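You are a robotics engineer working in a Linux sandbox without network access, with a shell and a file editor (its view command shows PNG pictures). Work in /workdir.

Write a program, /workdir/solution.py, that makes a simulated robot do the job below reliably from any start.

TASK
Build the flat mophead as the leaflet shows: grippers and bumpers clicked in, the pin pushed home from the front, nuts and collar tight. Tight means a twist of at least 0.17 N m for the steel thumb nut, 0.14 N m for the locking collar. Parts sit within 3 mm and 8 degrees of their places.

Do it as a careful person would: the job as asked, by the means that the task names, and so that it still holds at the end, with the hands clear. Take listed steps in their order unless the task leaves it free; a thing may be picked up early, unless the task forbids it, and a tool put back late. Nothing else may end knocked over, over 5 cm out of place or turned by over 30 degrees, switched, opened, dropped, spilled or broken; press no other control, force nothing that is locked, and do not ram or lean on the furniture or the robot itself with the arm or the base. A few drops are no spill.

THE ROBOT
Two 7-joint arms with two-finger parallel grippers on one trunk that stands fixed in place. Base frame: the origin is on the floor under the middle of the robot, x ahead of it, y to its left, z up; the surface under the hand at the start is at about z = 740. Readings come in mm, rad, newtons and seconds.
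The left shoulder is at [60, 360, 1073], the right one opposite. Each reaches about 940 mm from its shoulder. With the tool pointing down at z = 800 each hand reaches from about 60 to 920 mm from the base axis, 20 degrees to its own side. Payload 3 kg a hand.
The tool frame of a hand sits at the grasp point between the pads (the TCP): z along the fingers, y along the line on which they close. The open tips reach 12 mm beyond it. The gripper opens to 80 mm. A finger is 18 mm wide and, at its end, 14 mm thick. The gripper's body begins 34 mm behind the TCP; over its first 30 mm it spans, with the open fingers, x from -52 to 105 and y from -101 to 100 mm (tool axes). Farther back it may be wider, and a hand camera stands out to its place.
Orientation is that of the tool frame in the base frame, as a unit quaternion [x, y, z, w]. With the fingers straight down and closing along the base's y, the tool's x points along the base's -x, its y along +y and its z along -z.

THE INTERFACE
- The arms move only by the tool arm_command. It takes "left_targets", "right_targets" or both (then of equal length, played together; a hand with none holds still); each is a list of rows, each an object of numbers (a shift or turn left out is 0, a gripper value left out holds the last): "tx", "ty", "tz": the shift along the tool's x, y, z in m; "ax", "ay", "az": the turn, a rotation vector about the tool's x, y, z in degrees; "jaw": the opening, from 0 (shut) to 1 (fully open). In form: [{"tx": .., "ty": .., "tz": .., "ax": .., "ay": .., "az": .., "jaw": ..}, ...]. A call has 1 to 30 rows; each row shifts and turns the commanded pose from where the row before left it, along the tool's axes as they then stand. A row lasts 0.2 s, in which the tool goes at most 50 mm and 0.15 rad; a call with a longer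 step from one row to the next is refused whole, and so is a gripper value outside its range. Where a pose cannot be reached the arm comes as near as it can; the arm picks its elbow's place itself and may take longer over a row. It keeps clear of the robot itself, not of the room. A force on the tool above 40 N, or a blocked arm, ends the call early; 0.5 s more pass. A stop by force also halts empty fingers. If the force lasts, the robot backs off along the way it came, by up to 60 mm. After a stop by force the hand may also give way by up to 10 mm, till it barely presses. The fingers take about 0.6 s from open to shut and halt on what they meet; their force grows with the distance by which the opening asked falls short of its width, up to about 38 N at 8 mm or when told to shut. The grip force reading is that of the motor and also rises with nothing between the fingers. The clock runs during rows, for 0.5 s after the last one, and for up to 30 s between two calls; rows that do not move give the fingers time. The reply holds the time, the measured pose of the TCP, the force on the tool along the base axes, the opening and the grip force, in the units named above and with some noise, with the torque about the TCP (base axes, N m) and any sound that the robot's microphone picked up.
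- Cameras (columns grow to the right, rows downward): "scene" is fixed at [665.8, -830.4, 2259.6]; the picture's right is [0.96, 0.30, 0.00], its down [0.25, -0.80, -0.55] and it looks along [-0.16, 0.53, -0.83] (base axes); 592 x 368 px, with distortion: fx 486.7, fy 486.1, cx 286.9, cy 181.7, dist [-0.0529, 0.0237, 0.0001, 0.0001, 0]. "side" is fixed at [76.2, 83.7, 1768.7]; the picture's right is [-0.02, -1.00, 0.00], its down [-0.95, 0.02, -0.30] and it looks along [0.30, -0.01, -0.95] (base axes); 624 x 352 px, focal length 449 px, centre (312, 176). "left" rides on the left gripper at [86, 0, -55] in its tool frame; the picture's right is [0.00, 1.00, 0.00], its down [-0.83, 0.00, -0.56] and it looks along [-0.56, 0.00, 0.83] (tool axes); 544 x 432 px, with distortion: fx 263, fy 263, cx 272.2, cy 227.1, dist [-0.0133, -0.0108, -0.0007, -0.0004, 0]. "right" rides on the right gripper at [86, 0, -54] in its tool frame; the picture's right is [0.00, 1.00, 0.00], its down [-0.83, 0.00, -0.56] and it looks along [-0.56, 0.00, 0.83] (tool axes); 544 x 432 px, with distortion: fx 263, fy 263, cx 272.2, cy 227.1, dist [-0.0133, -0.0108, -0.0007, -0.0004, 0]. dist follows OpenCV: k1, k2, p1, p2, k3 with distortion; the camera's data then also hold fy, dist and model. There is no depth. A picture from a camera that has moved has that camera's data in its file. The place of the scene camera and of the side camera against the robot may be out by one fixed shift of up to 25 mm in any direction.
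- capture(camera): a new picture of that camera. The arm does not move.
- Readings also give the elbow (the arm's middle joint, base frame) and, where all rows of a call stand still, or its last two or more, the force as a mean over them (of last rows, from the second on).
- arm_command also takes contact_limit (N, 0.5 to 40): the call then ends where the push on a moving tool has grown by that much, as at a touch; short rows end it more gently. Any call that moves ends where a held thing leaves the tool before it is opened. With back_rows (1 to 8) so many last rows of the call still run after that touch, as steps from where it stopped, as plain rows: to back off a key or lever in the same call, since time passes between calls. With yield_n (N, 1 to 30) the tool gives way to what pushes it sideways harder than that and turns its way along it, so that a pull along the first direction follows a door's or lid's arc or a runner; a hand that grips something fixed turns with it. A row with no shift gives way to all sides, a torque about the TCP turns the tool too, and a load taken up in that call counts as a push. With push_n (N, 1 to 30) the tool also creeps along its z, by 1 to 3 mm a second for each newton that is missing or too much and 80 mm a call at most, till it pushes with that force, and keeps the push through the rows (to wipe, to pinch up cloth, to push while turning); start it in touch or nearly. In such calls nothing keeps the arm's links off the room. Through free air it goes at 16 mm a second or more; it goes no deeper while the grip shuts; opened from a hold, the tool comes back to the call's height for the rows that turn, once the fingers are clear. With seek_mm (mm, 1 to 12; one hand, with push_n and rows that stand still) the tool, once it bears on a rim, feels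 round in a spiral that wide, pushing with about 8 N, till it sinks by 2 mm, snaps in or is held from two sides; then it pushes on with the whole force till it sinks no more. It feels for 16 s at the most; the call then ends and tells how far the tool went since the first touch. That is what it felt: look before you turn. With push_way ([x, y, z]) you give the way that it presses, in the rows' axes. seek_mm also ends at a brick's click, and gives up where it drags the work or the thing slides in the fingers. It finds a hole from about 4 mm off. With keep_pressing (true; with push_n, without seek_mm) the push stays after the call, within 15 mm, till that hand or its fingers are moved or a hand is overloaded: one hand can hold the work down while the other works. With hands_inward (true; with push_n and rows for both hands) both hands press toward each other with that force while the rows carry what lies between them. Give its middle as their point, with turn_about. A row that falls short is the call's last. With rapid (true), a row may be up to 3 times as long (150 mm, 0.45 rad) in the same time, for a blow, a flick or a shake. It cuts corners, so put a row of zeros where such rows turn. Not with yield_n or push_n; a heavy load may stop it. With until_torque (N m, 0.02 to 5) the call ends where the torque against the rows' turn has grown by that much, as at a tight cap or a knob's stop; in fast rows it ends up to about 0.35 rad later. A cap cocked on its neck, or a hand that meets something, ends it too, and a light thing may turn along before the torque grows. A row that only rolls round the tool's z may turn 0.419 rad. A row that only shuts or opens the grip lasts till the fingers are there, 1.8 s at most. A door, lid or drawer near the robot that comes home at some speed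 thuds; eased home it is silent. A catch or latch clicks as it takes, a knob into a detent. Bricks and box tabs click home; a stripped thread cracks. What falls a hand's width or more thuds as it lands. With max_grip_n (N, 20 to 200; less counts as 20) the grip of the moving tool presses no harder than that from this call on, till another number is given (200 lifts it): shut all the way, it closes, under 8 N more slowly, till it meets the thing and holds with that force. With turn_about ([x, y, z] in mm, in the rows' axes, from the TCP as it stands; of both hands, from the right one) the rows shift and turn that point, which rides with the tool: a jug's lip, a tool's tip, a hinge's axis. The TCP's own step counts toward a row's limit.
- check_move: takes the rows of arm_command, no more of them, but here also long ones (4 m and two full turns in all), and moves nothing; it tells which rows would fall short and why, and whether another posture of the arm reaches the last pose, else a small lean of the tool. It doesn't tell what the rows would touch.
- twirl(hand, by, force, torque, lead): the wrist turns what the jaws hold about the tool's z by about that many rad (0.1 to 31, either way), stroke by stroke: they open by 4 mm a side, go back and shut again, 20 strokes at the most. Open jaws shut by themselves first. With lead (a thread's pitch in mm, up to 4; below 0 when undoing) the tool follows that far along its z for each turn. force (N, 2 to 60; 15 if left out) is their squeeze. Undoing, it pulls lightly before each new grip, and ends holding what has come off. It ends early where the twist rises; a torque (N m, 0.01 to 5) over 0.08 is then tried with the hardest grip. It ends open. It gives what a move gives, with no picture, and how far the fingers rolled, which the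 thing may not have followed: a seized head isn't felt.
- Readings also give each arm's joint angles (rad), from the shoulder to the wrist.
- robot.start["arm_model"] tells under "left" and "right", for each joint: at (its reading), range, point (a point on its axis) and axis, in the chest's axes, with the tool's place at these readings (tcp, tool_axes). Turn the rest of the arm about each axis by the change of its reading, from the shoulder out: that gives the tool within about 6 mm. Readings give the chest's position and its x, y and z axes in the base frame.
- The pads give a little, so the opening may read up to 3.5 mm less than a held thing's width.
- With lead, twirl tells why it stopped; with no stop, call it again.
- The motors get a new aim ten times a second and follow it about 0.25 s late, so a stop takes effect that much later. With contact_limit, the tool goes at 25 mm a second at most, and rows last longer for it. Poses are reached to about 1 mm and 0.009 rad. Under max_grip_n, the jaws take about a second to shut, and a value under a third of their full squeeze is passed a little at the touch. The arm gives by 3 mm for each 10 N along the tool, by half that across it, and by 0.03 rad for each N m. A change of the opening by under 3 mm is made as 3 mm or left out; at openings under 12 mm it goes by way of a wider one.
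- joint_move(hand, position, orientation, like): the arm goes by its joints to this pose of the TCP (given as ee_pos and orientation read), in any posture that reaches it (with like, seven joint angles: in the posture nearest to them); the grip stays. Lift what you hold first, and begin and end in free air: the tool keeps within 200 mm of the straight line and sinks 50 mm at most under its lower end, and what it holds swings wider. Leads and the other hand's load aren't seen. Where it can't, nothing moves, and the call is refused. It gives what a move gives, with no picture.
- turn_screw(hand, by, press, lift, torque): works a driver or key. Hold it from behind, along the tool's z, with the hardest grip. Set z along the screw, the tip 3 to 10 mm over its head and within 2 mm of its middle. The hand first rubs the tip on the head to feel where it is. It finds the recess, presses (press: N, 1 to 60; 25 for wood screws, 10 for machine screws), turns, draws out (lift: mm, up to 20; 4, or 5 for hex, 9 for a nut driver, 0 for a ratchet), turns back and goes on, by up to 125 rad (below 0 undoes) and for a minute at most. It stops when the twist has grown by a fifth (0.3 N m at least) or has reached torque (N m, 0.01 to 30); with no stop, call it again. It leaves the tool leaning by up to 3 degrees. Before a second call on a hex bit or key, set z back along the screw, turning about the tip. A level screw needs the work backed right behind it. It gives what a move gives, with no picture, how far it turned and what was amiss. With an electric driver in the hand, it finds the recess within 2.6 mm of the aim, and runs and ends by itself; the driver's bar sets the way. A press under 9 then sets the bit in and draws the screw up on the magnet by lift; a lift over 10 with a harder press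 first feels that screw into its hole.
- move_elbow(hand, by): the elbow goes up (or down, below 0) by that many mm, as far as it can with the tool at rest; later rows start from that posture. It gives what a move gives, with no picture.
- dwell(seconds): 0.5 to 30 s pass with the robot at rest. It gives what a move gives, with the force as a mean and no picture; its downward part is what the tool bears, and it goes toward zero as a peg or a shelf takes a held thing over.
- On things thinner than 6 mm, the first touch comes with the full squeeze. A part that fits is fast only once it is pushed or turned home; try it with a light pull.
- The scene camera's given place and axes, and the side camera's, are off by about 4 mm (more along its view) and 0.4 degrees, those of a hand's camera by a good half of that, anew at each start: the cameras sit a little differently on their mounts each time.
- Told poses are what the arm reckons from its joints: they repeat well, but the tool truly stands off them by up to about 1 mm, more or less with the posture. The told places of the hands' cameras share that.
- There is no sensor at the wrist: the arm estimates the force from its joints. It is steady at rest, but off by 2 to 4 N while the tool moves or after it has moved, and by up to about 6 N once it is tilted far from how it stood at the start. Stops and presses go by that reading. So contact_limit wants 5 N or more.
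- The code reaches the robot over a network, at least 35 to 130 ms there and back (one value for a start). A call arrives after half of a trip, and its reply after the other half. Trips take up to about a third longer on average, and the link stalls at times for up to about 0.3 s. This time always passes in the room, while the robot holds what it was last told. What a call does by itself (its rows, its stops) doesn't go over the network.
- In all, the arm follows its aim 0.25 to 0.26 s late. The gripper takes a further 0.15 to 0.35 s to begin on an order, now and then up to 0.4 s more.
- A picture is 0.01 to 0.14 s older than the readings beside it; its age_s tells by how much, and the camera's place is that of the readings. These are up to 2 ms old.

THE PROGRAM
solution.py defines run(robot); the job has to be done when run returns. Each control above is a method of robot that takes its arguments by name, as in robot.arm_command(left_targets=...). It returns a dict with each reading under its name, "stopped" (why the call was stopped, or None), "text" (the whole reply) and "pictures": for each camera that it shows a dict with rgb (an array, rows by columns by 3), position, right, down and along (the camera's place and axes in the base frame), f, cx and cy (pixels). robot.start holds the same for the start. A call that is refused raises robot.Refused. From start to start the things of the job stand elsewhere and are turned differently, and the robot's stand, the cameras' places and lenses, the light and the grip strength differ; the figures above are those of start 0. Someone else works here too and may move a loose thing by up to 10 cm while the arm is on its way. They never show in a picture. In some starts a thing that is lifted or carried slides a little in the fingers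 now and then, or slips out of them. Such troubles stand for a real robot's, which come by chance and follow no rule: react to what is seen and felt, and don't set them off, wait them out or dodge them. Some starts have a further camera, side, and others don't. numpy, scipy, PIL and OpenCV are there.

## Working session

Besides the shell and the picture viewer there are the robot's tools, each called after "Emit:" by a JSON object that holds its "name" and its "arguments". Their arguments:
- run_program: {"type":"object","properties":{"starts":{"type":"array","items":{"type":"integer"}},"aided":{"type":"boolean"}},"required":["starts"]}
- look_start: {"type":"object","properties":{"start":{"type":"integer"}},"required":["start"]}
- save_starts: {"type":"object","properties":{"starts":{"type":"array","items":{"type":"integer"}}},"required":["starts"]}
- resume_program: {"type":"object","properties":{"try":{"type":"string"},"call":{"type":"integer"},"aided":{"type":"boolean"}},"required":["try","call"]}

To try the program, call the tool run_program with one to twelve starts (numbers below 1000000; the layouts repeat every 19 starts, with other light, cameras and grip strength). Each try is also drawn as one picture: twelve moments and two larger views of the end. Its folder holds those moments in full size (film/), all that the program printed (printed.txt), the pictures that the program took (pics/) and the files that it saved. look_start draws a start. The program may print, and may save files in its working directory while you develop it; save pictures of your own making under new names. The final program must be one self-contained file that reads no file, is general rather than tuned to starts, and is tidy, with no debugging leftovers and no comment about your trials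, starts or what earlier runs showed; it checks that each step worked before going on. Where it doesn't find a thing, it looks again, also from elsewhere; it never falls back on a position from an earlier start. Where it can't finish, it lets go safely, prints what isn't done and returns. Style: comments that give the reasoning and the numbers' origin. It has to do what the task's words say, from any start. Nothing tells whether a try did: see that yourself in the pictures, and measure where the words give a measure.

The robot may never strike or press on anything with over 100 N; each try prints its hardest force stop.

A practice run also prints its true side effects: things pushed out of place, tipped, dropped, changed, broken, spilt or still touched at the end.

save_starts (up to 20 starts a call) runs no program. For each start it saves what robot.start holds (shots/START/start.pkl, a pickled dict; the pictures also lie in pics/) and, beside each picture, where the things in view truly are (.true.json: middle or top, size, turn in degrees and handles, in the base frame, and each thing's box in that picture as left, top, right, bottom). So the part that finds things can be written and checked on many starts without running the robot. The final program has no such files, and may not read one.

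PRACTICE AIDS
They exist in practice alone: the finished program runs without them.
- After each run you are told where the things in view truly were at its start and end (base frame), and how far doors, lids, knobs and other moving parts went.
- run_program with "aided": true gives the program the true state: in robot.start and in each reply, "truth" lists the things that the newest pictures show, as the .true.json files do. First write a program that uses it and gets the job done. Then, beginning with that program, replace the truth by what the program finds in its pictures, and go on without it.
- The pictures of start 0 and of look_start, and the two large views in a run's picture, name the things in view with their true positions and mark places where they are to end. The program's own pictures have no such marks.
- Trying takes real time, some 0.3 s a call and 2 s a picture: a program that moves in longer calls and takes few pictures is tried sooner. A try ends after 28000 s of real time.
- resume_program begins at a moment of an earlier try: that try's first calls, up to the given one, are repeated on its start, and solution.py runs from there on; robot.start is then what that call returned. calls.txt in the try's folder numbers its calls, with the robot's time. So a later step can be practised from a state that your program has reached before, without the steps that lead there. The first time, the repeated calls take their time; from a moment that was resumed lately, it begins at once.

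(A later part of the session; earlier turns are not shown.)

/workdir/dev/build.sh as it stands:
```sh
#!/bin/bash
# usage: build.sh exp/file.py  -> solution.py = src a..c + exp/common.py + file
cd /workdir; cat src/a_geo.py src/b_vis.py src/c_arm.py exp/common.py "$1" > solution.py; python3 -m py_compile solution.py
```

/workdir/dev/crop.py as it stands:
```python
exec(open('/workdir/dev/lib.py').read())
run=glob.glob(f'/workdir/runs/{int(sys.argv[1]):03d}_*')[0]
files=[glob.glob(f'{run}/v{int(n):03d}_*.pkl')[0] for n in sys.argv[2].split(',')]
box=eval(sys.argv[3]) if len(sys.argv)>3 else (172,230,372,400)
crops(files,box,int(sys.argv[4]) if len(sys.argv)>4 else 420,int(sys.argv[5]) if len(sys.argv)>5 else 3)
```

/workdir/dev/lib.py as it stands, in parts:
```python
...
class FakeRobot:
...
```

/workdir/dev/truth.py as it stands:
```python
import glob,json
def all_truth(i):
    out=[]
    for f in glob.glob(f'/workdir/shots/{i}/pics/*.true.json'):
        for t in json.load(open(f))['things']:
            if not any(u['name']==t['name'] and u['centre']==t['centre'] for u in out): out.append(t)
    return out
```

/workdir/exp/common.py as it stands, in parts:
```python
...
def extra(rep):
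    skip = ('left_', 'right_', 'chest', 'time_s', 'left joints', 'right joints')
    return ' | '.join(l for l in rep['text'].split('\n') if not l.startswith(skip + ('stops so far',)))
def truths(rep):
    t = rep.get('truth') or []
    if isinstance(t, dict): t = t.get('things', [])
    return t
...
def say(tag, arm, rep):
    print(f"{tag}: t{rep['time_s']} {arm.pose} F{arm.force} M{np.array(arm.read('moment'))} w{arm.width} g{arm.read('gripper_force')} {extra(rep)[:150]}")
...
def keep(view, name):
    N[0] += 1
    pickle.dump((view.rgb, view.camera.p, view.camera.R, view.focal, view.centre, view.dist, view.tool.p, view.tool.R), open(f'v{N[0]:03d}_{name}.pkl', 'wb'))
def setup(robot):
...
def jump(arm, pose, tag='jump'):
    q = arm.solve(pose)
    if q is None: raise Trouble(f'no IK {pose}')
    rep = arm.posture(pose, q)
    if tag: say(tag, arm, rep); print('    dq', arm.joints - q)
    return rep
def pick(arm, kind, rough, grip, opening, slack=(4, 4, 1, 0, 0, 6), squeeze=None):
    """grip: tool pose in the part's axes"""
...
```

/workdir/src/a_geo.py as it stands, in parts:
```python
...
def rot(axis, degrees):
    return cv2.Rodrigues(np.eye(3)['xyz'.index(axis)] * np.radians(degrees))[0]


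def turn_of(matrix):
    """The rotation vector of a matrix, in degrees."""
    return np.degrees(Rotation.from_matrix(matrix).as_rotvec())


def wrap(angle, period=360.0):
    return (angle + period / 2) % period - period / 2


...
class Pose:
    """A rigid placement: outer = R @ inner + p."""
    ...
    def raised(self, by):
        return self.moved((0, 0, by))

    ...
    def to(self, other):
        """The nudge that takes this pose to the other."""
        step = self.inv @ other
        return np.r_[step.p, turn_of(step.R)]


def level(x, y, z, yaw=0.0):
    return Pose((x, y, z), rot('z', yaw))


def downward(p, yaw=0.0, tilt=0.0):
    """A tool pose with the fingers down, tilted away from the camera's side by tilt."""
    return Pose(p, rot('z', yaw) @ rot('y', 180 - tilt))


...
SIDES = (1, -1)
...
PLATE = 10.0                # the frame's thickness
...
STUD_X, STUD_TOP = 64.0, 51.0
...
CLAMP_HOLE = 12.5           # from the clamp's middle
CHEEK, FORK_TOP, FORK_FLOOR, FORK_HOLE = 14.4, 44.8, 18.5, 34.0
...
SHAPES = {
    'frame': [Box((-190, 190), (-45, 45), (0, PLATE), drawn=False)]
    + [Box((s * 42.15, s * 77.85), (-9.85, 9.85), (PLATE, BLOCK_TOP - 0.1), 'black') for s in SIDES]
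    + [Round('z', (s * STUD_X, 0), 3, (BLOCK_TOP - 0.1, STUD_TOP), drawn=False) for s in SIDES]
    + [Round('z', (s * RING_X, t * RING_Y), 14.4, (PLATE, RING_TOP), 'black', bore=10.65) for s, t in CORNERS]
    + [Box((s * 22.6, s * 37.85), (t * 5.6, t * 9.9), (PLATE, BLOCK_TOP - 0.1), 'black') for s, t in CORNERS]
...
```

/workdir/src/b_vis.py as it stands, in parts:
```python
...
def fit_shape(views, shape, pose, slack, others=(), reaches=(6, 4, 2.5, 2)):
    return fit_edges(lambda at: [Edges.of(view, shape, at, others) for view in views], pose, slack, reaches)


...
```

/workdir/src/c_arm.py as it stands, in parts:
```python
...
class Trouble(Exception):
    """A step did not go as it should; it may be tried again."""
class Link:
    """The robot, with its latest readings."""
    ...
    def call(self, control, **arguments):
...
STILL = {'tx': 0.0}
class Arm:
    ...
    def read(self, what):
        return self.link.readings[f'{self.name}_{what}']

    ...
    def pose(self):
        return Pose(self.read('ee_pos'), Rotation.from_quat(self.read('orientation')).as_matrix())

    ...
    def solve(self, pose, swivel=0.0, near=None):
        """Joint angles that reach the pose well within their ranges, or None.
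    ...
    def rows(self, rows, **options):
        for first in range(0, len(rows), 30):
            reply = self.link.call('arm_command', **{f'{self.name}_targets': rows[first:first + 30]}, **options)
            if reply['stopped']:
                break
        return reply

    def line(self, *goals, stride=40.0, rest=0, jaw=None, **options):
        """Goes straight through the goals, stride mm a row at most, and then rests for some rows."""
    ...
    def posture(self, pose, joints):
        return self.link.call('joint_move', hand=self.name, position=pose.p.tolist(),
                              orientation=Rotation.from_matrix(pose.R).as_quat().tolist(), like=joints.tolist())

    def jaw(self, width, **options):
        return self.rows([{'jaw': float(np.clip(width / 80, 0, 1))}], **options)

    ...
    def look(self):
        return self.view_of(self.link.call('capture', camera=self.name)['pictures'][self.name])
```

Emit:
{"name": "resume_program", "arguments": {"try": "runs/015_start11", "call": 248, "aided": true}}

```text
start 11: the program ran to its end; ended at 606 s after 6 calls; force stops 1, the hardest at 46 N; side effects: none; picture: runs/016_start11/film.png
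truly, at the start (base frame, mm): bare mop frame middle [500.0, 8.0, 766.0], turned -86.0 degrees; saddle clamp middle [613.0, 186.0, 748.0], turned 28.0 degrees; saddle clamp middle [605.0, 82.0, 748.0], turned -60.0 degrees; swivel fork middle [552.0, 406.0, 762.0], turned 141.0 degrees; pole socket middle [658.0, -37.0, 788.0], turned -1.0 degrees; pivot pin middle [388.0, -49.0, 747.0], turned 113.0 degrees; cloth gripper middle [377.0, 309.0, 747.0], turned 91.0 degrees; cloth gripper middle [393.0, 174.0, 747.0], turned 121.0 degrees; cloth gripper middle [456.0, 340.0, 747.0], turned 116.0 degrees; cloth gripper middle [454.0, 268.0, 747.0], turned 112.0 degrees; end bumper middle [600.0, 313.0, 748.0], turned -91.0 degrees; steel thumb nut middle [400.0, -122.0, 747.0], turned 97.0 degrees; end bumper middle [625.0, -303.0, 748.0], turned -105.0 degrees; steel thumb nut middle [416.0, -343.0, 747.0], turned 142.0 degrees; locking collar middle [654.0, -103.0, 751.0], turned 97.0 degrees; pin rest middle [392.0, 10.0, 747.0], turned -90.0 degrees
truly, at the end (base frame, mm): bare mop frame middle [487.0, 8.0, 766.0], turned -90.0 degrees; saddle clamp middle [487.0, -44.0, 766.0], turned -90.0 degrees; saddle clamp middle [487.0, 60.0, 766.0], turned 90.0 degrees; swivel fork middle [487.0, 9.0, 772.0], turned 91.0 degrees; pole socket middle [658.0, -37.0, 788.0], turned -1.0 degrees; pivot pin middle [388.0, -49.0, 747.0], turned 113.0 degrees; cloth gripper middle [511.0, -116.0, 758.0], turned 91.0 degrees; cloth gripper middle [463.0, -116.0, 758.0], turned 119.0 degrees; cloth gripper middle [510.0, 132.0, 758.0], turned 112.0 degrees; cloth gripper middle [462.0, 132.0, 758.0], turned 108.0 degrees; end bumper middle [485.0, 184.0, 758.0], turned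 -90.0 degrees; steel thumb nut middle [487.0, -56.0, 781.0], turned -26.0 degrees; end bumper middle [488.0, -168.0, 758.0], turned -90.0 degrees; steel thumb nut middle [416.0, -343.0, 747.0], turned 142.0 degrees; locking collar middle [654.0, -103.0, 751.0], turned 97.0 degrees; pin rest middle [392.0, 10.0, 747.0], turned -90.0 degrees
L (411.7, 435.1, 1020.8; yaw 16.0, lean 0.4)
nut (489.3, -54.1, 775.6; yaw -0.0, lean 0.0) 0.7579959630966187 [0.41 0.09 0.32 0.   0.   0.  ]
centre: t508.2 (489.2, -54.6, 789.7; yaw -0.2, lean 0.5) F[-0.7  0.8  1.2] M[-0.06  0.07  0.24] w37.6 g0.2 
twirl: t548.4 (489.0, -55.1, 789.4; yaw 23.5, lean 0.4) F[1.8 0.  0.5] M[-0.11  0.26  0.02] w38.0 g0.0 fingers rolled: 9.006 | strokes: 5
    fingers rolled: 9.006 | strokes: 5
nut (489.9, -55.4, 773.9; yaw -0.0, lean 0.0) 0.7899268865585327 [0.34 0.16 0.26 0.   0.   0.  ]
twirl: t606.0 (487.0, -55.8, 790.0; yaw -43.5, lean 0.5) F[-0.2  0.3 -0.5] M[-0.09  0.12 -0.04] w37.6 g0.1 fingers rolled: 7.069 | strokes: 8 | stopped: the twist at the wrist rose to the torque asked for
    fingers rolled: 7.069 | strokes: 8 | stopped: the twist at the wrist rose to the torque asked for
nut (488.0, -56.2, 773.6; yaw 0.0, lean 0.0) 0.7091314196586609 [0.3  0.28 0.28 0.   0.   0.  ]
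time_s: 606.0
left_ee_pos: [411.7, 435.1, 1020.8]
left_orientation: [-0.139, 0.99, 0.002, 0.003]
left_ft_force: [-1.2, -0.5, 0.7]
left_mean force: [-1.12, -0.58, 0.71]
left_moment: [0.02, 0.06, 0.08]
left_grip_width: 44.6
left_gripper_force: 0.0
left_joint angles: [-0.215, -0.529, 0.005, 2.731, -0.002, 0.932, 0.072]
left_elbow: [-26.0, 341.1, 1387.1]
right_ee_pos: [487.0, -55.8, 790.0]
right_orientation: [0.371, 0.929, -0.004, -0.002]
right_ft_force: [-0.2, 0.3, -0.5]
right_mean force: [-0.22, 0.27, -0.48]
right_moment: [-0.09, 0.12, -0.04]
right_grip_width: 37.6
right_gripper_force: 0.1
right_joint angles: [0.874, 0.471, -0.227, 2.281, 0.251, 0.419, 1.201]
right_elbow: [211.9, -207.1, 1318.1]
chest position: [-0.1, 0.0, 1073.0]
chest axes: [[1.0, 0.0, 0.0], [0.0, 1.0, 0.0], [0.0, 0.0, 1.0]]
stops so far: 3, the hardest at 46 N
fingers rolled: 7.069
strokes: 8
stopped: the twist at the wrist rose to the torque asked for
```

```bash
cd /workdir; tail -2 runs/016_start11/calls.txt; cat > exp/e8.py <<'E'
START = 11
def run(robot):
    link, L, R = setup(robot)
    arm = R
    def tell():
        rep = link.call('capture', camera='right')
        print('    ', [(t['name'][-5:], t['centre'], t['yaw']) for t in truths(rep) if t['name'][-3:] in ('nut', 'ame')])
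    arm.line(downward((487.3, -56, 790), 0), rest=1)
    tell()
    for tq in (0.17, 0.25, 0.35, 0.5, 0.7, 1.0):
        rep = link.call('twirl', hand='right', by=1.5, force=20, torque=tq, lead=1.5)
        say(f'twirl {tq}', arm, rep)
        tell()
        arm.line(downward(arm.pose.p, 0), rest=1)
E
dev/build.sh exp/e8.py
```

```text
253 606.0 s twirl
254 606.1 s capture
```

Emit:
{"name": "resume_program", "arguments": {"try": "runs/016_start11", "call": 254, "aided": true}}

```text
start 11: the program ran to its end; ended at 683 s after 20 calls; force stops 0; side effects: none; picture: runs/017_start11/film.png
truly, at the start (base frame, mm): bare mop frame middle [500.0, 8.0, 766.0], turned -86.0 degrees; saddle clamp middle [613.0, 186.0, 748.0], turned 28.0 degrees; saddle clamp middle [605.0, 82.0, 748.0], turned -60.0 degrees; swivel fork middle [552.0, 406.0, 762.0], turned 141.0 degrees; pole socket middle [658.0, -37.0, 788.0], turned -1.0 degrees; pivot pin middle [388.0, -49.0, 747.0], turned 113.0 degrees; cloth gripper middle [377.0, 309.0, 747.0], turned 91.0 degrees; cloth gripper middle [393.0, 174.0, 747.0], turned 121.0 degrees; cloth gripper middle [456.0, 340.0, 747.0], turned 116.0 degrees; cloth gripper middle [454.0, 268.0, 747.0], turned 112.0 degrees; end bumper middle [600.0, 313.0, 748.0], turned -91.0 degrees; steel thumb nut middle [400.0, -122.0, 747.0], turned 97.0 degrees; end bumper middle [625.0, -303.0, 748.0], turned -105.0 degrees; steel thumb nut middle [416.0, -343.0, 747.0], turned 142.0 degrees; locking collar middle [654.0, -103.0, 751.0], turned 97.0 degrees; pin rest middle [392.0, 10.0, 747.0], turned -90.0 degrees
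truly, at the end (base frame, mm): bare mop frame middle [486.0, 7.0, 766.0], turned -91.0 degrees; saddle clamp middle [485.0, -45.0, 766.0], turned -91.0 degrees; saddle clamp middle [487.0, 59.0, 766.0], turned 89.0 degrees; swivel fork middle [486.0, 7.0, 772.0], turned 89.0 degrees; pole socket middle [658.0, -37.0, 788.0], turned -1.0 degrees; pivot pin middle [388.0, -49.0, 747.0], turned 113.0 degrees; cloth gripper middle [508.0, -117.0, 758.0], turned 90.0 degrees; cloth gripper middle [460.0, -117.0, 758.0], turned 118.0 degrees; cloth gripper middle [511.0, 131.0, 758.0], turned 111.0 degrees; cloth gripper middle [463.0, 131.0, 758.0], turned 107.0 degrees; end bumper middle [488.0, 183.0, 758.0], turned -91.0 degrees; steel thumb nut middle [485.0, -57.0, 781.0], turned -29.0 degrees; end bumper middle [484.0, -169.0, 758.0], turned -91.0 degrees; steel thumb nut middle [416.0, -343.0, 747.0], turned 142.0 degrees; locking collar middle [654.0, -103.0, 751.0], turned 97.0 degrees; pin rest middle [392.0, 10.0, 747.0], turned -90.0 degrees
     [('frame', [487.0, 8.0, 766.0], -90.0), ('b nut', [487.0, -56.0, 781.0], -26.0), ('b nut', [416.0, -343.0, 747.0], 142.0)]
twirl 0.17: t621.9 (487.2, -56.0, 790.3; yaw -14.4, lean 0.0) F[ 0.7 -0.3  0.2] M[-0.01  0.24  0.07] w38.0 g0.2 fingers rolled: 0.192 | strokes: 2 | stopped: the twist at the wrist rose to the torque asked for
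     [('frame', [486.0, 9.0, 766.0], -90.0), ('b nut', [487.0, -55.0, 781.0], -27.0), ('b nut', [416.0, -343.0, 747.0], 142.0)]
twirl 0.25: t632.6 (487.8, -56.2, 790.0; yaw -86.1, lean 0.2) F[-0.3 -0.3  0.3] M[0.08 0.12 0.1 ] w38.3 g0.1 fingers rolled: 1.501 | strokes: 2
     [('frame', [486.0, 9.0, 766.0], -90.0), ('b nut', [486.0, -55.0, 781.0], -27.0), ('b nut', [416.0, -343.0, 747.0], 142.0)]
twirl 0.35: t644.4 (486.5, -56.9, 790.3; yaw -86.1, lean 0.4) F[ 0.5  1.  -0.4] M[-0.1   0.15  0.1 ] w38.3 g0.1 fingers rolled: 1.501 | strokes: 2
     [('frame', [486.0, 8.0, 766.0], -90.0), ('b nut', [486.0, -56.0, 781.0], -28.0), ('b nut', [416.0, -343.0, 747.0], 142.0)]
twirl 0.5: t656.1 (486.3, -57.9, 790.0; yaw -85.7, lean 0.4) F[-0.3 -0.6  0. ] M[0.03 0.06 0.02] w38.6 g0.3 fingers rolled: 1.501 | strokes: 2
     [('frame', [486.0, 8.0, 766.0], -90.0), ('b nut', [486.0, -56.0, 781.0], -28.0), ('b nut', [416.0, -343.0, 747.0], 142.0)]
twirl 0.7: t667.7 (486.0, -58.1, 790.3; yaw -85.9, lean 0.2) F[ 0.3  0.3 -0.9] M[-0.04 -0.01  0.09] w38.3 g0.1 fingers rolled: 1.501 | strokes: 2
     [('frame', [486.0, 7.0, 766.0], -90.0), ('b nut', [485.0, -57.0, 781.0], -28.0), ('b nut', [416.0, -343.0, 747.0], 142.0)]
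twirl 1.0: t679.1 (485.5, -58.6, 790.3; yaw -85.9, lean 0.1) F[ 1.1 -0.7  0.2] M[0.09 0.25 0.02] w38.3 g0.1 fingers rolled: 1.501 | strokes: 2
     [('frame', [486.0, 7.0, 766.0], -91.0), ('b nut', [485.0, -57.0, 781.0], -29.0), ('b nut', [416.0, -343.0, 747.0], 142.0)]
```

```bash
cd /workdir; cat > exp/e8.py <<'E'
START = 11
def run(robot):
    link, L, R = setup(robot)
    arm = R
    def tell():
        rep = link.call('capture', camera='right')
        print('    ', [(t['name'][-5:], t['centre'], t['yaw']) for t in truths(rep) if t['name'][-3:] in ('nut', 'ame')][:2])
    arm.line(downward((487.3, -56, 790), 30), rest=1)
    for shut in (0, 1):
        if shut: arm.jaw(0)
        out = []
        for k in range(8):
            arm.rows([{'az': 3.0}] + [STILL] * 2)
            out.append(arm.read('moment')[2])
        print(shut, out, arm.pose, arm.width, arm.read('gripper_force')); tell()
    for tq in (0.1, 0.15, 0.2, 0.25, 0.3):
        arm.jaw(32); arm.line(downward(arm.pose.p, 20), rest=1); arm.jaw(0)
        m0 = arm.read('moment')[2]
        rep = arm.rows([{'az': 2.0}] * 20, until_torque=tq)
        print(tq, m0, arm.pose, arm.read('moment')[2], extra(rep)[:100])
    tell()
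E
dev/build.sh exp/e8.py
```

```text
(no output)
```

Emit:
{"name": "resume_program", "arguments": {"try": "runs/016_start11", "call": 254, "aided": true}}

```text
start 11: the program ran to its end; ended at 657 s after 41 calls; force stops 0; side effects: head nut is still touched; picture: runs/018_start11/film.png
truly, at the start (base frame, mm): bare mop frame middle [500.0, 8.0, 766.0], turned -86.0 degrees; saddle clamp middle [613.0, 186.0, 748.0], turned 28.0 degrees; saddle clamp middle [605.0, 82.0, 748.0], turned -60.0 degrees; swivel fork middle [552.0, 406.0, 762.0], turned 141.0 degrees; pole socket middle [658.0, -37.0, 788.0], turned -1.0 degrees; pivot pin middle [388.0, -49.0, 747.0], turned 113.0 degrees; cloth gripper middle [377.0, 309.0, 747.0], turned 91.0 degrees; cloth gripper middle [393.0, 174.0, 747.0], turned 121.0 degrees; cloth gripper middle [456.0, 340.0, 747.0], turned 116.0 degrees; cloth gripper middle [454.0, 268.0, 747.0], turned 112.0 degrees; end bumper middle [600.0, 313.0, 748.0], turned -91.0 degrees; steel thumb nut middle [400.0, -122.0, 747.0], turned 97.0 degrees; end bumper middle [625.0, -303.0, 748.0], turned -105.0 degrees; steel thumb nut middle [416.0, -343.0, 747.0], turned 142.0 degrees; locking collar middle [654.0, -103.0, 751.0], turned 97.0 degrees; pin rest middle [392.0, 10.0, 747.0], turned -90.0 degrees
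truly, at the end (base frame, mm): bare mop frame middle [486.0, 9.0, 766.0], turned -90.0 degrees; saddle clamp middle [487.0, -44.0, 766.0], turned -90.0 degrees; saddle clamp middle [487.0, 61.0, 766.0], turned 90.0 degrees; swivel fork middle [486.0, 9.0, 772.0], turned 90.0 degrees; pole socket middle [658.0, -37.0, 788.0], turned -1.0 degrees; pivot pin middle [388.0, -49.0, 747.0], turned 113.0 degrees; cloth gripper middle [511.0, -115.0, 758.0], turned 91.0 degrees; cloth gripper middle [463.0, -115.0, 758.0], turned 119.0 degrees; cloth gripper middle [510.0, 133.0, 758.0], turned 112.0 degrees; cloth gripper middle [462.0, 133.0, 758.0], turned 108.0 degrees; end bumper middle [486.0, 185.0, 758.0], turned -90.0 degrees; steel thumb nut middle [487.0, -55.0, 781.0], turned -28.0 degrees; end bumper middle [487.0, -167.0, 758.0], turned -90.0 degrees; steel thumb nut middle [416.0, -343.0, 747.0], turned 142.0 degrees; locking collar middle [654.0, -103.0, 751.0], turned 97.0 degrees; pin rest middle [392.0, 10.0, 747.0], turned -90.0 degrees
0 [-0.02, 0.04, -0.01, 0.06, -0.02, 0.1, -0.03, 0.09] (487.5, -56.0, 790.2; yaw 6.1, lean 0.1) 37.6 0.2
     [('frame', [487.0, 8.0, 766.0], -90.0), ('b nut', [487.0, -56.0, 781.0], -26.0)]
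1 [0.09, 0.14, -0.02, 0.07, 0.0, 0.14, 0.08, 0.05] (486.6, -55.6, 790.3; yaw -17.5, lean 0.1) 23.8 39.5
     [('frame', [486.0, 9.0, 766.0], -90.0), ('b nut', [487.0, -55.0, 781.0], -29.0)]
0.1 0.03 (487.0, -55.9, 790.3; yaw 18.4, lean 0.1) -0.12 stopped in row 2 (right hand): the torque grew by the amount asked; the commanded pose is now the me
0.15 0.08 (487.1, -55.9, 790.4; yaw 18.2, lean 0.1) -0.15 stopped in row 3 (right hand): the torque grew by the amount asked; the commanded pose is now the me
0.2 0.08 (487.2, -55.9, 790.4; yaw 18.1, lean 0.1) -0.07 stopped in row 3 (right hand): the torque grew by the amount asked; the commanded pose is now the me
0.25 0.13 (487.3, -55.9, 790.7; yaw 15.1, lean 0.0) -0.09 stopped in row 4 (right hand): the torque grew by the amount asked; the commanded pose is now the me
0.3 0.06 (487.4, -55.9, 790.7; yaw 14.0, lean 0.0) -0.06 stopped in row 4 (right hand): the torque grew by the amount asked; the commanded pose is now the me
     [('frame', [486.0, 9.0, 766.0], -90.0), ('b nut', [487.0, -55.0, 781.0], -28.0)]
```

```bash
cd /workdir; cat > exp/e9.py <<'E'
START = 11
def run(robot):
    link, L, R = setup(robot)
    arm = R
    arm.line(arm.pose.raised(120))
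    frame = level(487, 8, 740, -90)
    built = [(SHAPES['fork'], level(0, 0, PLATE))] + [(SHAPES['clamp'], level(s * (STUD_X - CLAMP_HOLE), 0, 17.5, 90 - 90 * s)) for s in SIDES]
    rough = level(658, -37, 740, -1)
    grip = downward((0, 0, 72), 0)
    inhand = pick(arm, 'socket', rough, grip, 60, (4, 4, 1, 0, 0, 8))
    seat = level(0, 0, PLATE + FORK_FLOOR, 180)
    goal = frame @ seat @ inhand.inv
    jump(arm, goal.raised(70), None)
    fork = frame @ level(0, 0, PLATE)
    for h in (70, 36):
        arm.line(goal.raised(h), rest=1)
        v = arm.look(); keep(v, 'hover')
        fh = fit_shape([v], SHAPES['socket'], v.tool @ inhand, (1, 1, 0.5, 1, 1, 2))
        ff = fit_shape([v], SHAPES['fork'], fork, (3, 3, 1, 1, 0.3, 1), [(SHAPES['socket'], fh.pose)] + [(s, frame @ p) for s, p in built[1:]])
        print('fork', ff.pose, round(ff.share, 2), ff.count, ff.spread, 'held', inhand.to(v.tool.inv @ fh.pose), round(fh.share, 2), fh.count, fh.spread)
        fork = ff.pose; inhand = v.tool.inv @ fh.pose
        goal = level(*fork.p[:2], 750, fork.yaw) @ level(0, 0, FORK_FLOOR, 180) @ inhand.inv
    print('goal', goal)
    arm.line(goal.raised(30), stride=3)
    say('touch', arm, arm.line(goal.raised(-4), stride=1.5, contact_limit=5))
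    keep(arm.look(), 'touch')
    if arm.pose.p[2] > goal.p[2] + 2: say('seek', arm, arm.rows([STILL] * 10, push_n=8, seek_mm=3))
    keep(arm.look(), 'touch')
    arm.jaw(60)
    keep(arm.look(), 'open')
    arm.line(arm.pose.raised(50))
    jump(arm, downward((440, 8, 860), 0, 20))
    keep(arm.look(), 'front')
    jump(arm, downward((420, 8, 800), 0, 30))
    keep(arm.look(), 'front')
E
dev/build.sh exp/e9.py
```

```text
(no output)
```

Emit:
{"name": "resume_program", "arguments": {"try": "runs/016_start11", "call": 254, "aided": true}}

```text
start 11: the program crashed; ended at 637 s after 24 calls; force stops 0; side effects: none; picture: runs/019_start11/film.png
truly, at the start (base frame, mm): bare mop frame middle [500.0, 8.0, 766.0], turned -86.0 degrees; saddle clamp middle [613.0, 186.0, 748.0], turned 28.0 degrees; saddle clamp middle [605.0, 82.0, 748.0], turned -60.0 degrees; swivel fork middle [552.0, 406.0, 762.0], turned 141.0 degrees; pole socket middle [658.0, -37.0, 788.0], turned -1.0 degrees; pivot pin middle [388.0, -49.0, 747.0], turned 113.0 degrees; cloth gripper middle [377.0, 309.0, 747.0], turned 91.0 degrees; cloth gripper middle [393.0, 174.0, 747.0], turned 121.0 degrees; cloth gripper middle [456.0, 340.0, 747.0], turned 116.0 degrees; cloth gripper middle [454.0, 268.0, 747.0], turned 112.0 degrees; end bumper middle [600.0, 313.0, 748.0], turned -91.0 degrees; steel thumb nut middle [400.0, -122.0, 747.0], turned 97.0 degrees; end bumper middle [625.0, -303.0, 748.0], turned -105.0 degrees; steel thumb nut middle [416.0, -343.0, 747.0], turned 142.0 degrees; locking collar middle [654.0, -103.0, 751.0], turned 97.0 degrees; pin rest middle [392.0, 10.0, 747.0], turned -90.0 degrees
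truly, at the end (base frame, mm): bare mop frame middle [487.0, 8.0, 766.0], turned -90.0 degrees; saddle clamp middle [487.0, -44.0, 766.0], turned -90.0 degrees; saddle clamp middle [487.0, 60.0, 766.0], turned 90.0 degrees; swivel fork middle [486.0, 8.0, 772.0], turned 90.0 degrees; pole socket middle [486.0, 8.0, 816.0], turned 90.0 degrees; pivot pin middle [388.0, -49.0, 747.0], turned 113.0 degrees; cloth gripper middle [511.0, -116.0, 758.0], turned 91.0 degrees; cloth gripper middle [463.0, -116.0, 758.0], turned 119.0 degrees; cloth gripper middle [510.0, 132.0, 758.0], turned 112.0 degrees; cloth gripper middle [462.0, 132.0, 758.0], turned 108.0 degrees; end bumper middle [485.0, 184.0, 758.0], turned -90.0 degrees; steel thumb nut middle [487.0, -56.0, 781.0], turned -26.0 degrees; end bumper middle [488.0, -168.0, 758.0], turned -90.0 degrees; steel thumb nut middle [416.0, -343.0, 747.0], turned 142.0 degrees; locking collar middle [654.0, -103.0, 751.0], turned 97.0 degrees; pin rest middle [392.0, 10.0, 747.0], turned -90.0 degrees
socket (658.0, -37.0, 740.0; yaw -1.0, lean 0.0) (657.4, -37.9, 740.1; yaw -0.9, lean 0.0) 0.93 103 [0.28 0.06 0.27 0.   0.   0.77]
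down: t612.6 (657.3, -38.4, 810.9; yaw -1.0, lean 0.1) F[-0.1  0.   0.3] M[-0.1  -0.06  0.04] w59.7 g0.1 
shut: t614.5 (657.5, -38.4, 810.8; yaw -1.0, lean 0.2) F[-0.3  0.   0.5] M[-0.11 -0.06  0.04] w31.7 g40.4 
in hand (-0.2, -0.1, 70.7; yaw -0.2, lean 0.2) 0.94 94 [0.2  0.13 0.13 0.12 0.22 0.66]
fork (487.5, 6.6, 749.6; yaw -89.8, lean 0.2) 0.97 86 [0.5  0.34 0.73 0.52 0.29 0.47] held [-0.15  0.11 -0.02  0.1   0.28  0.1 ] 0.93 95 [0.21 0.15 0.13 0.13 0.31 0.7 ]
fork (487.9, 7.0, 749.3; yaw -89.7, lean 0.0) 0.87 53 [0.5  0.35 0.59 0.49 0.3  0.56] held [ 0.12 -0.29 -0.16 -0.04 -0.33 -0.08] 0.88 88 [0.38 0.14 0.14 0.12 0.45 0.68]
goal (487.6, 6.6, 839.4; yaw 90.1, lean 0.2)
touch: t623.8 (487.7, 7.5, 865.9; yaw 90.2, lean 0.3) F[-0.9  0.1  0.8] M[-0.09 -0.12  0.17] w31.7 g40.4 stopped in row 4 (right hand): the force on the tool changed by as much as was asked; the commanded pose now lies on the row's line, as far along as t
seek: t630.0 (485.8, 6.9, 838.9; yaw 90.3, lean 0.3) F[-0.5  0.1 -1.1] M[ 0.01 -0.07  0.01] w31.7 g40.0 the right tool went since the first touch: [-2.5, -0.6, -26.9] | stopped in row 10 (right hand): it sank and bears again, or is held from two sides; t
jump: t636.5 (439.5, 8.6, 860.1; yaw -0.0, lean 19.9) F[-0.2 -0.3  0.6] M[0.15 0.11 0.18] w59.7 g0.1 
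    dq [ 0.01 -0.   -0.01  0.    0.01  0.   -0.01]
Traceback (most recent call last):
  File "solution.py", line 724, in run
    jump(arm, downward((420, 8, 800), 0, 30))
    ~~~~^^^^^^^^^^^^^^^^^^^^^^^^^^^^^^^^^^^^^
  File "solution.py", line 617, in jump
    if q is None: raise Trouble(f'no IK {pose}')
                  ^^^^^^^^^^^^^^^^^^^^^^^^^^^^^^
<run_path>.Trouble: no IK (420.0, 8.0, 800.0; yaw -0.0, lean 30.0)
```

```bash
cd /workdir; tail -2 runs/019_start11/calls.txt; python3 dev/crop.py 19 1,2,3,4,5,6,7,8 "(142,60,402,430)" 300 4
```

```text
277 636.5 s joint_move
278 636.7 s capture
```

View /workdir/pics/m1.png

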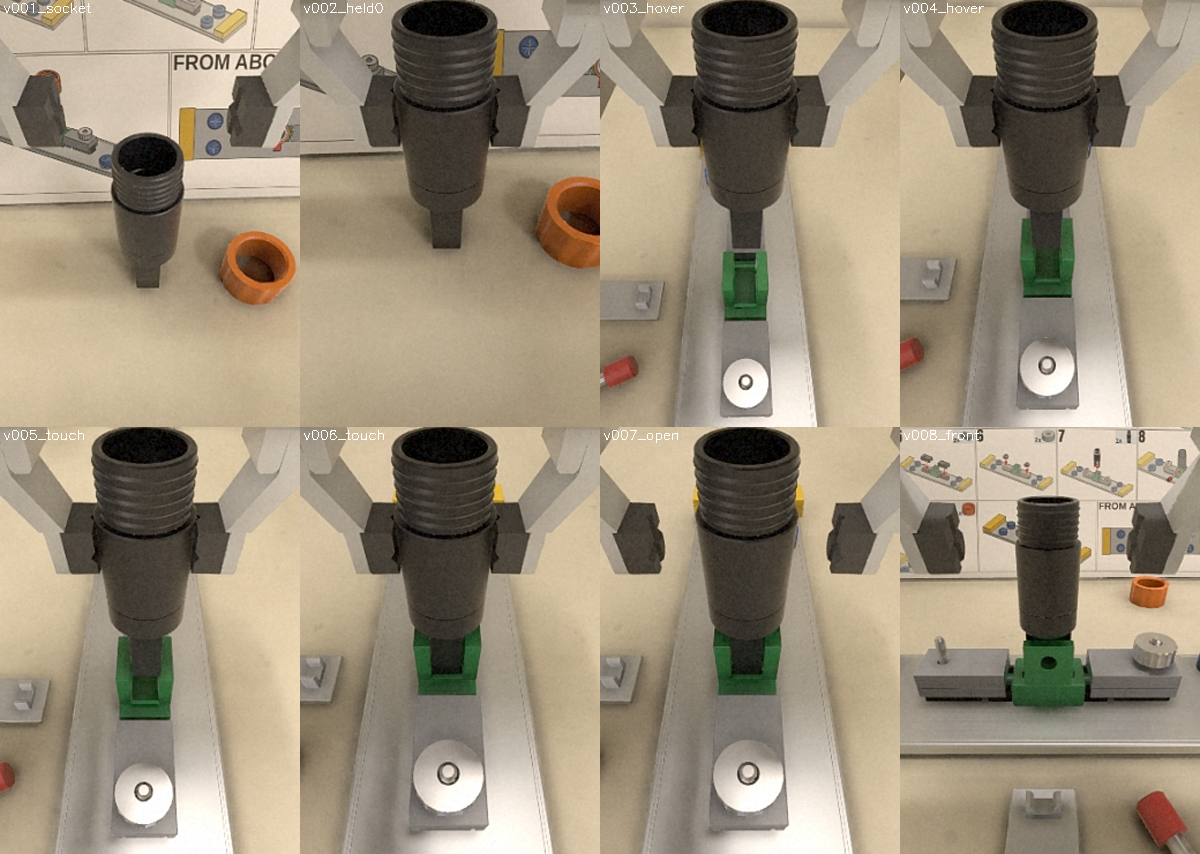

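```bash
cd /workdir; cat > dev/t8.py <<'E'
exec(open('/workdir/dev/lib.py').read())
exec(open('/workdir/dev/truth.py').read())
r=FakeRobot(0); r.Refused=Exception
link=Link(r); L,R=Arm(link,'left'),Arm(link,'right')
def cont(arm,p,yaw,tilt,sw):
    q=None
    for t in np.linspace(0,tilt,5):
        q2=arm.solve(downward(p,yaw,t),sw,q)
        if q2 is None and t>0: 
            if t==tilt: return None
            continue
        q=q2
    return q
for i in (0,11,12,3,9,8,6,14,18):
    fr=[t for t in all_truth(i) if 'frame' in t['name']][0]
    F=level(*fr['centre'][:2],740,wrap(fr['yaw']+90,180)-90)
    for name,yaw,tilt in (('B35',F.yaw+90,35),('J47',F.yaw+270,-47)):
        for arm in (L,R):
            out=[]
            for sw in (-0.8,-0.4,0,0.4,0.8):
                q=cont(arm,F((0,-65,44)),yaw,tilt,sw)
                out.append('--' if q is None else f'{q[3]:.2f}/{q[4]:.1f}/{q[5]:.2f}/{q[6]:.1f}')
            print(i,F.p[:2],name,arm.name,out)
E
python3 dev/t8.py
```

```text
0 [452.  61.] B35 left ['--', '2.63/0.9/-0.45/0.4', '--', '--', '--']
0 [452.  61.] B35 right ['--', '--', '--', '--', '--']
0 [452.  61.] J47 left ['2.49/-2.1/0.37/-0.0', '2.53/-2.1/0.56/-0.2', '2.55/-2.1/0.68/-0.3', '2.57/-2.1/0.80/-0.4', '2.59/-2.1/0.97/-0.5']
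0 [452.  61.] J47 right ['2.26/-1.4/0.28/-0.5', '2.25/-1.6/0.52/-0.5', '2.26/-1.7/0.70/-0.5', '2.27/-1.8/0.87/-0.6', '2.29/-1.9/1.10/-0.6']
11 [500.   8.] B35 left ['2.31/1.4/0.01/0.1', '--', '--', '--', '--']
11 [500.   8.] B35 right ['2.23/1.8/0.03/-0.4', '--', '--', '--', '--']
11 [500.   8.] J47 left ['2.25/1.6/-0.11/-3.1', '2.31/-1.8/0.50/-0.4', '2.32/-1.9/0.66/-0.5', '2.34/-1.9/0.82/-0.5', '2.36/-2.0/1.04/-0.6']
11 [500.   8.] J47 right ['--', '2.29/-2.0/0.46/-0.3', '2.32/-2.0/0.61/-0.4', '2.34/-2.1/0.77/-0.5', '2.37/-2.1/0.97/-0.7']
12 [522. -10.] B35 left ['2.21/1.6/0.04/-0.2', '--', '--', '--', '--']
12 [522. -10.] B35 right ['2.24/1.6/0.03/-0.2', '--', '--', '--', '--']
12 [522. -10.] J47 left ['--', '2.24/-1.9/0.44/-0.4', '2.26/-2.0/0.61/-0.5', '2.28/-2.0/0.77/-0.6', '2.31/-2.1/0.99/-0.7']
12 [522. -10.] J47 right ['--', '2.27/-1.9/0.46/-0.4', '2.29/-2.0/0.62/-0.5', '2.31/-2.0/0.78/-0.5', '2.34/-2.1/1.00/-0.7']
3 [519.   4.] B35 left ['2.20/1.9/0.04/-0.6', '--', '--', '--', '--']
3 [519.   4.] B35 right ['2.27/1.2/0.02/0.2', '--', '--', '--', '--']
3 [519.   4.] J47 left ['2.22/-2.1/0.21/-0.1', '2.28/-2.1/0.44/-0.3', '2.30/-2.1/0.59/-0.4', '2.33/-2.1/0.74/-0.5', '2.36/-2.2/0.95/-0.7']
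3 [519.   4.] J47 right ['2.25/1.3/-0.12/-2.9', '2.24/-1.8/0.48/-0.4', '2.26/-1.8/0.65/-0.5', '2.27/-1.9/0.82/-0.6', '2.30/-2.0/1.04/-0.7']
9 [552.  10.] B35 left ['2.17/1.6/0.05/-0.3', '--', '--', '--', '--']
9 [552.  10.] B35 right ['2.16/1.5/0.05/-0.1', '--', '--', '--', '--']
9 [552.  10.] J47 left ['--', '2.20/-2.0/0.42/-0.4', '2.23/-2.0/0.59/-0.5', '2.25/-2.1/0.75/-0.6', '2.28/-2.1/0.97/-0.7']
9 [552.  10.] J47 right ['--', '2.17/-1.9/0.41/-0.4', '2.19/-2.0/0.59/-0.5', '2.21/-2.0/0.76/-0.6', '2.24/-2.1/0.99/-0.7']
8 [615.  56.] B35 left ['2.10/1.6/0.07/-0.3', '--', '--', '--', '--']
8 [615.  56.] B35 right ['1.95/1.4/0.12/-0.1', '1.95/-1.4/0.12/2.0', '--', '--', '1.97/-1.9/0.77/2.0']
8 [615.  56.] J47 left ['--', '2.12/-2.0/0.37/-0.4', '2.15/-2.0/0.55/-0.5', '2.17/-2.1/0.72/-0.6', '2.21/-2.2/0.95/-0.8']
8 [615.  56.] J47 right ['--', '1.92/-1.9/0.29/-0.6', '1.95/-2.0/0.49/-0.7', '1.98/-2.0/0.68/-0.8', '2.02/-2.2/0.92/-0.9']
6 [665. 126.] B35 left ['2.05/1.7/0.09/-0.5', '--', '--', '--', '--']
6 [665. 126.] B35 right ['1.70/1.1/0.20/0.1', '1.74/-0.8/0.11/1.5', '1.67/-1.3/0.31/1.7', '1.66/-1.6/0.52/1.8', '1.67/-1.8/0.78/1.7']
6 [665. 126.] J47 left ['--', '2.07/-2.1/0.33/-0.4', '2.10/-2.1/0.51/-0.5', '2.13/-2.1/0.68/-0.7', '2.17/-2.2/0.90/-0.8']
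6 [665. 126.] J47 right ['1.67/1.3/-0.02/-3.2', '1.65/-1.6/0.20/-0.9', '1.66/-1.8/0.42/-0.9', '1.69/-1.9/0.62/-1.0', '1.72/-2.1/0.86/-1.1']
14 [653.  64.] B35 left ['2.00/2.0/0.15/-0.9', '--', '--', '--', '2.09/-2.0/0.64/1.9']
14 [653.  64.] B35 right ['1.87/0.7/0.17/0.6', '1.84/-0.9/0.23/1.8', '1.80/-1.3/0.43/2.0', '1.79/-1.5/0.64/2.0', '1.79/-1.8/0.90/2.0']
14 [653.  64.] J47 left ['2.29/-0.0/-0.52/-2.2', '--', '2.06/-2.3/0.42/-0.5', '2.10/-2.3/0.58/-0.7', '2.15/-2.3/0.78/-0.9']
14 [653.  64.] J47 right ['--', '1.81/-1.4/0.36/-0.8', '1.80/-1.7/0.57/-0.8', '1.82/-1.8/0.78/-0.9', '1.84/-2.0/1.03/-1.0']
18 [658.  20.] B35 left ['1.96/1.5/0.12/-0.3', '--', '--', '--', '1.99/-1.9/0.75/2.0']
18 [658.  20.] B35 right ['1.91/1.3/0.13/-0.0', '1.92/-1.2/0.12/1.9', '1.89/-1.5/0.33/2.0', '1.90/-1.7/0.53/2.0', '1.91/-1.9/0.79/1.9']
18 [658.  20.] J47 left ['--', '1.94/-2.0/0.28/-0.5', '1.98/-2.0/0.47/-0.6', '2.01/-2.1/0.65/-0.8', '2.05/-2.2/0.89/-0.9']
18 [658.  20.] J47 right ['1.83/1.6/-0.06/-3.4', '1.88/-1.8/0.28/-0.6', '1.90/-1.9/0.48/-0.7', '1.93/-2.0/0.68/-0.8', '1.96/-2.1/0.92/-1.0']
```

```bash
cd /workdir; cat >> exp/common.py <<'E'
def lying(x, y, heading, z=7.2, pitch=6):
    return Pose((x, y, 740 + z), rot('z', heading) @ rot('y', pitch))
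def jump2(arm, pose, tag=None):
    b = np.degrees(np.arctan2(*(pose.p - 200 * pose.R[:, 2] - arm.pivots[0])[1::-1]))
    q = arm.solve(pose, 0, [np.radians(-arm.side * b), 0.4, 0, 2.2, -1.9, 0.6, -0.5])
    if q is None: raise Trouble(f'no IK {pose}')
    rep = arm.posture(pose, q)
    if tag: say(tag, arm, rep); print('    dq', arm.joints - q)
def park(arm):
    jump(arm, downward((420, 370 * arm.side, 1020), 0), None)
E
cat > exp/e10.py <<'E'
START = 11
def run(robot):
    link, L, R = setup(robot)
    R.line(R.pose.raised(80)); park(R)
    arm = L
    d = np.array([np.cos(np.radians(203)), np.sin(np.radians(203))])
    pin = lying(*(np.array([388, -49]) - 7.5 * d), 203, 7.0)
    above = downward((*pin((-8, 0, 0))[:2], 740 + 60), 23)
    jump(arm, above.raised(100), None); arm.line(above); arm.jaw(40)
    v = arm.look(); keep(v, 'pin')
    f = fit_shape([v], SHAPES['pin'], pin, (4, 4, 1, 0, 2, 6))
    print('pin', f.pose, f.share, f.count, f.spread)
    grasp = downward((*f.pose((-8, 0, 0))[:2], 740 + 14.5), f.pose.yaw + 180)
    say('down', arm, arm.line(grasp, rest=1)); say('shut', arm, arm.jaw(0))
    v = arm.look(); keep(v, 'held')
    f = fit_shape([v], SHAPES['pin'], f.pose, (2, 2, 1, 0, 2, 3))
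    print('pin', f.pose, f.share, f.count, f.spread); inhand = v.tool.inv @ f.pose
    arm.line(grasp.raised(150))
    spot = downward((450, 300, 740 + 14.5), 0)
    jump(arm, spot.raised(100), None); arm.line(spot.raised(4))
    say('set', arm, arm.line(spot.raised(-3), stride=1, contact_limit=5))
    pin = arm.pose @ inhand
    arm.jaw(40); arm.line(spot.raised(45))
    v = arm.look(); keep(v, 'pin')
    f = fit_shape([v], SHAPES['pin'], pin, (3, 3, 1, 0, 2, 6))
    print('pin', pin, f.pose, f.share, f.count, f.spread); pin = f.pose
    grasp = downward((*pin((-15.5, 0, 0))[:2], 740 + 16.5), pin.yaw + 180, -40)
    arm.line(grasp.raised(40), rest=1)
    v = arm.look(); keep(v, 'pin')
    f = fit_shape([v], SHAPES['pin'], pin, (3, 3, 1, 0, 2, 6))
    print('pin', f.pose, f.share, f.count, f.spread); pin = f.pose
    grasp = downward((*pin((-16.5, 0, 0))[:2], 740 + 16.5), pin.yaw + 180, -40)
    arm.line(grasp.raised(6))
    say('down', arm, arm.line(grasp.raised(-4), stride=1, contact_limit=5))
    arm.line(arm.pose.raised(1.2), rest=1)
    say('shut', arm, arm.jaw(0))
    v = arm.look(); keep(v, 'held')
    f = fit_shape([v], SHAPES['pin'], pin, (2, 2, 1, 0, 2, 3))
    inhand = v.tool.inv @ f.pose
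    print('pin', f.pose, f.share, f.count, f.spread, inhand.p, turn_of(inhand.R))
    arm.line(arm.pose.raised(150))
    v = arm.look(); keep(v, 'lifted')
    f = fit_shape([v], SHAPES['pin'], v.tool @ inhand, (2, 2, 1, 0, 2, 3))
    print('lifted', inhand.to(v.tool.inv @ f.pose), f.share)
    frame = level(487, 8, 740, -90)
    seat = level(0, -CHEEK, PLATE + FORK_HOLE, 90)
    goal = frame @ seat @ Pose((-70, 0, 0)) @ inhand.inv
    jump2(arm, goal.raised(140), 'flip')
    arm.line(goal, rest=1)
    v = arm.look(); keep(v, 'before')
    f = fit_shape([v], SHAPES['pin'], v.tool @ inhand, (2, 2, 1, 0, 2, 3))
    print('there', inhand.to(v.tool.inv @ f.pose), f.share)
    pickle.dump((inhand.p, inhand.R), open('inhand.pkl', 'wb'))
E
dev/build.sh exp/e10.py
```

```text
(no output)
```

Emit:
{"name": "resume_program", "arguments": {"try": "runs/019_start11", "call": 278, "aided": true}}

```text
start 11: the program ran to its end; ended at 672 s after 28 calls; force stops 0; side effects: head pin is still touched; picture: runs/020_start11/film.png
truly, at the start (base frame, mm): bare mop frame middle [500.0, 8.0, 766.0], turned -86.0 degrees; saddle clamp middle [613.0, 186.0, 748.0], turned 28.0 degrees; saddle clamp middle [605.0, 82.0, 748.0], turned -60.0 degrees; swivel fork middle [552.0, 406.0, 762.0], turned 141.0 degrees; pole socket middle [658.0, -37.0, 788.0], turned -1.0 degrees; pivot pin middle [388.0, -49.0, 747.0], turned 113.0 degrees; cloth gripper middle [377.0, 309.0, 747.0], turned 91.0 degrees; cloth gripper middle [393.0, 174.0, 747.0], turned 121.0 degrees; cloth gripper middle [456.0, 340.0, 747.0], turned 116.0 degrees; cloth gripper middle [454.0, 268.0, 747.0], turned 112.0 degrees; end bumper middle [600.0, 313.0, 748.0], turned -91.0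 degrees; steel thumb nut middle [400.0, -122.0, 747.0], turned 97.0 degrees; end bumper middle [625.0, -303.0, 748.0], turned -105.0 degrees; steel thumb nut middle [416.0, -343.0, 747.0], turned 142.0 degrees; locking collar middle [654.0, -103.0, 751.0], turned 97.0 degrees; pin rest middle [392.0, 10.0, 747.0], turned -90.0 degrees
truly, at the end (base frame, mm): bare mop frame middle [487.0, 8.0, 766.0], turned -90.0 degrees; saddle clamp middle [487.0, -44.0, 766.0], turned -90.0 degrees; saddle clamp middle [487.0, 60.0, 766.0], turned 90.0 degrees; swivel fork middle [486.0, 8.0, 772.0], turned 90.0 degrees; pole socket middle [486.0, 8.0, 816.0], turned 90.0 degrees; pivot pin middle [415.0, 8.0, 785.0], turned -64.0 degrees; cloth gripper middle [511.0, -116.0, 758.0], turned 91.0 degrees; cloth gripper middle [463.0, -116.0, 758.0], turned 119.0 degrees; cloth gripper middle [510.0, 132.0, 758.0], turned 112.0 degrees; cloth gripper middle [462.0, 132.0, 758.0], turned 108.0 degrees; end bumper middle [485.0, 184.0, 758.0], turned -90.0 degrees; steel thumb nut middle [487.0, -56.0, 781.0], turned -26.0 degrees; end bumper middle [488.0, -168.0, 758.0], turned -90.0 degrees; steel thumb nut middle [416.0, -343.0, 747.0], turned 142.0 degrees; locking collar middle [654.0, -103.0, 751.0], turned 97.0 degrees; pin rest middle [392.0, 10.0, 747.0], turned -90.0 degrees
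pin (396.1, -45.7, 746.7; yaw -157.2, lean 5.2) 0.9428923726081848 95 [0.34 0.06 0.57 0.   0.95 0.21]
down: t646.9 (404.0, -42.9, 754.1; yaw 22.7, lean 0.2) F[-1.5  1.2  2.5] M[-0.1   0.03  0.11] w39.6 g0.0 
shut: t648.1 (404.0, -43.0, 754.1; yaw 22.7, lean 0.2) F[-1.5  1.1  2.5] M[-0.11  0.04  0.11] w13.5 g40.0 
pin (395.6, -46.1, 747.6; yaw -157.2, lean 5.2) 0.9080381393432617 81 [0.36 0.07 0.33 0.   0.48 0.21]
set: t655.2 (450.4, 300.5, 753.8; yaw -0.1, lean 0.3) F[-1.7 -1.1  1.9] M[ 0.19 -0.05  0.07] w13.5 g39.8 stopped in row 7 (left hand): the force on the tool changed by as much as was asked; the commanded pose now lies on the row's line, as far along as th
pin (441.6, 300.7, 747.2; yaw 180.0, lean 5.2) (441.0, 300.7, 747.2; yaw 175.7, lean 5.3) 0.21732677519321442 23 [0.49 0.19 0.89 0.   1.41 0.61]
pin (440.4, 303.2, 747.1; yaw -177.8, lean 5.7) 0.385923832654953 36 [0.13 0.31 0.87 0.   1.29 0.83]
down: t663.2 (456.5, 303.2, 755.1; yaw 2.0, lean 40.0) F[-1.1 -1.3  2.7] M[-0.14  0.08  0.28] w39.6 g0.1 stopped in row 10 (left hand): the force on the tool changed by as much as was asked; the commanded pose now lies on the row's line, as far along as t
shut: t665.5 (456.7, 303.5, 755.9; yaw 2.1, lean 39.9) F[-1.2 -1.2  2.4] M[-0.13  0.12  0.16] w13.5 g39.8 
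pin (441.0, 302.6, 747.4; yaw -176.7, lean 5.4) 0.46516069769859314 38 [0.39 0.16 0.88 0.   1.86 0.45] [ 6.11 -0.24 16.79] [-165.49    1.71  -69.05]
lifted [ 1.11  0.02  0.43  0.   -0.72  0.28] 0.580524206161499
flip: t670.3 (385.8, 8.0, 931.4; yaw 178.8, lean 45.2) F[-0.2  1.3  1. ] M[ 0.09  0.16 -0.14] w13.5 g39.7 
    dq [-0.1  -0.    0.1   0.    0.01 -0.   -0.01]
there [ 1.59  0.09  0.5   0.   -0.56  0.3 ] 0.46279293298721313
```

```bash
cd /workdir; tail -22 runs/020_start11/calls.txt | tr '\n' ';'; python3 dev/crop.py 20 1,2,3,4,5,6,7 "(142,130,402,430)" 320 4
```

```text
285 646.9 s arm_command;286 648.1 s arm_command;287 648.2 s capture;288 649.7 s arm_command;289 652.0 s joint_move;290 653.2 s arm_command;291 655.2 s arm_command;292 656.3 s arm_command;293 657.3 s arm_command;294 657.5 s capture;295 659.5 s arm_command;296 659.7 s capture;297 660.5 s arm_command;298 663.2 s arm_command;299 664.2 s arm_command;300 665.5 s arm_command;301 665.6 s capture;302 667.1 s arm_command;303 667.2 s capture;304 670.3 s joint_move;305 672.0 s arm_command;306 672.1 s capture;
```

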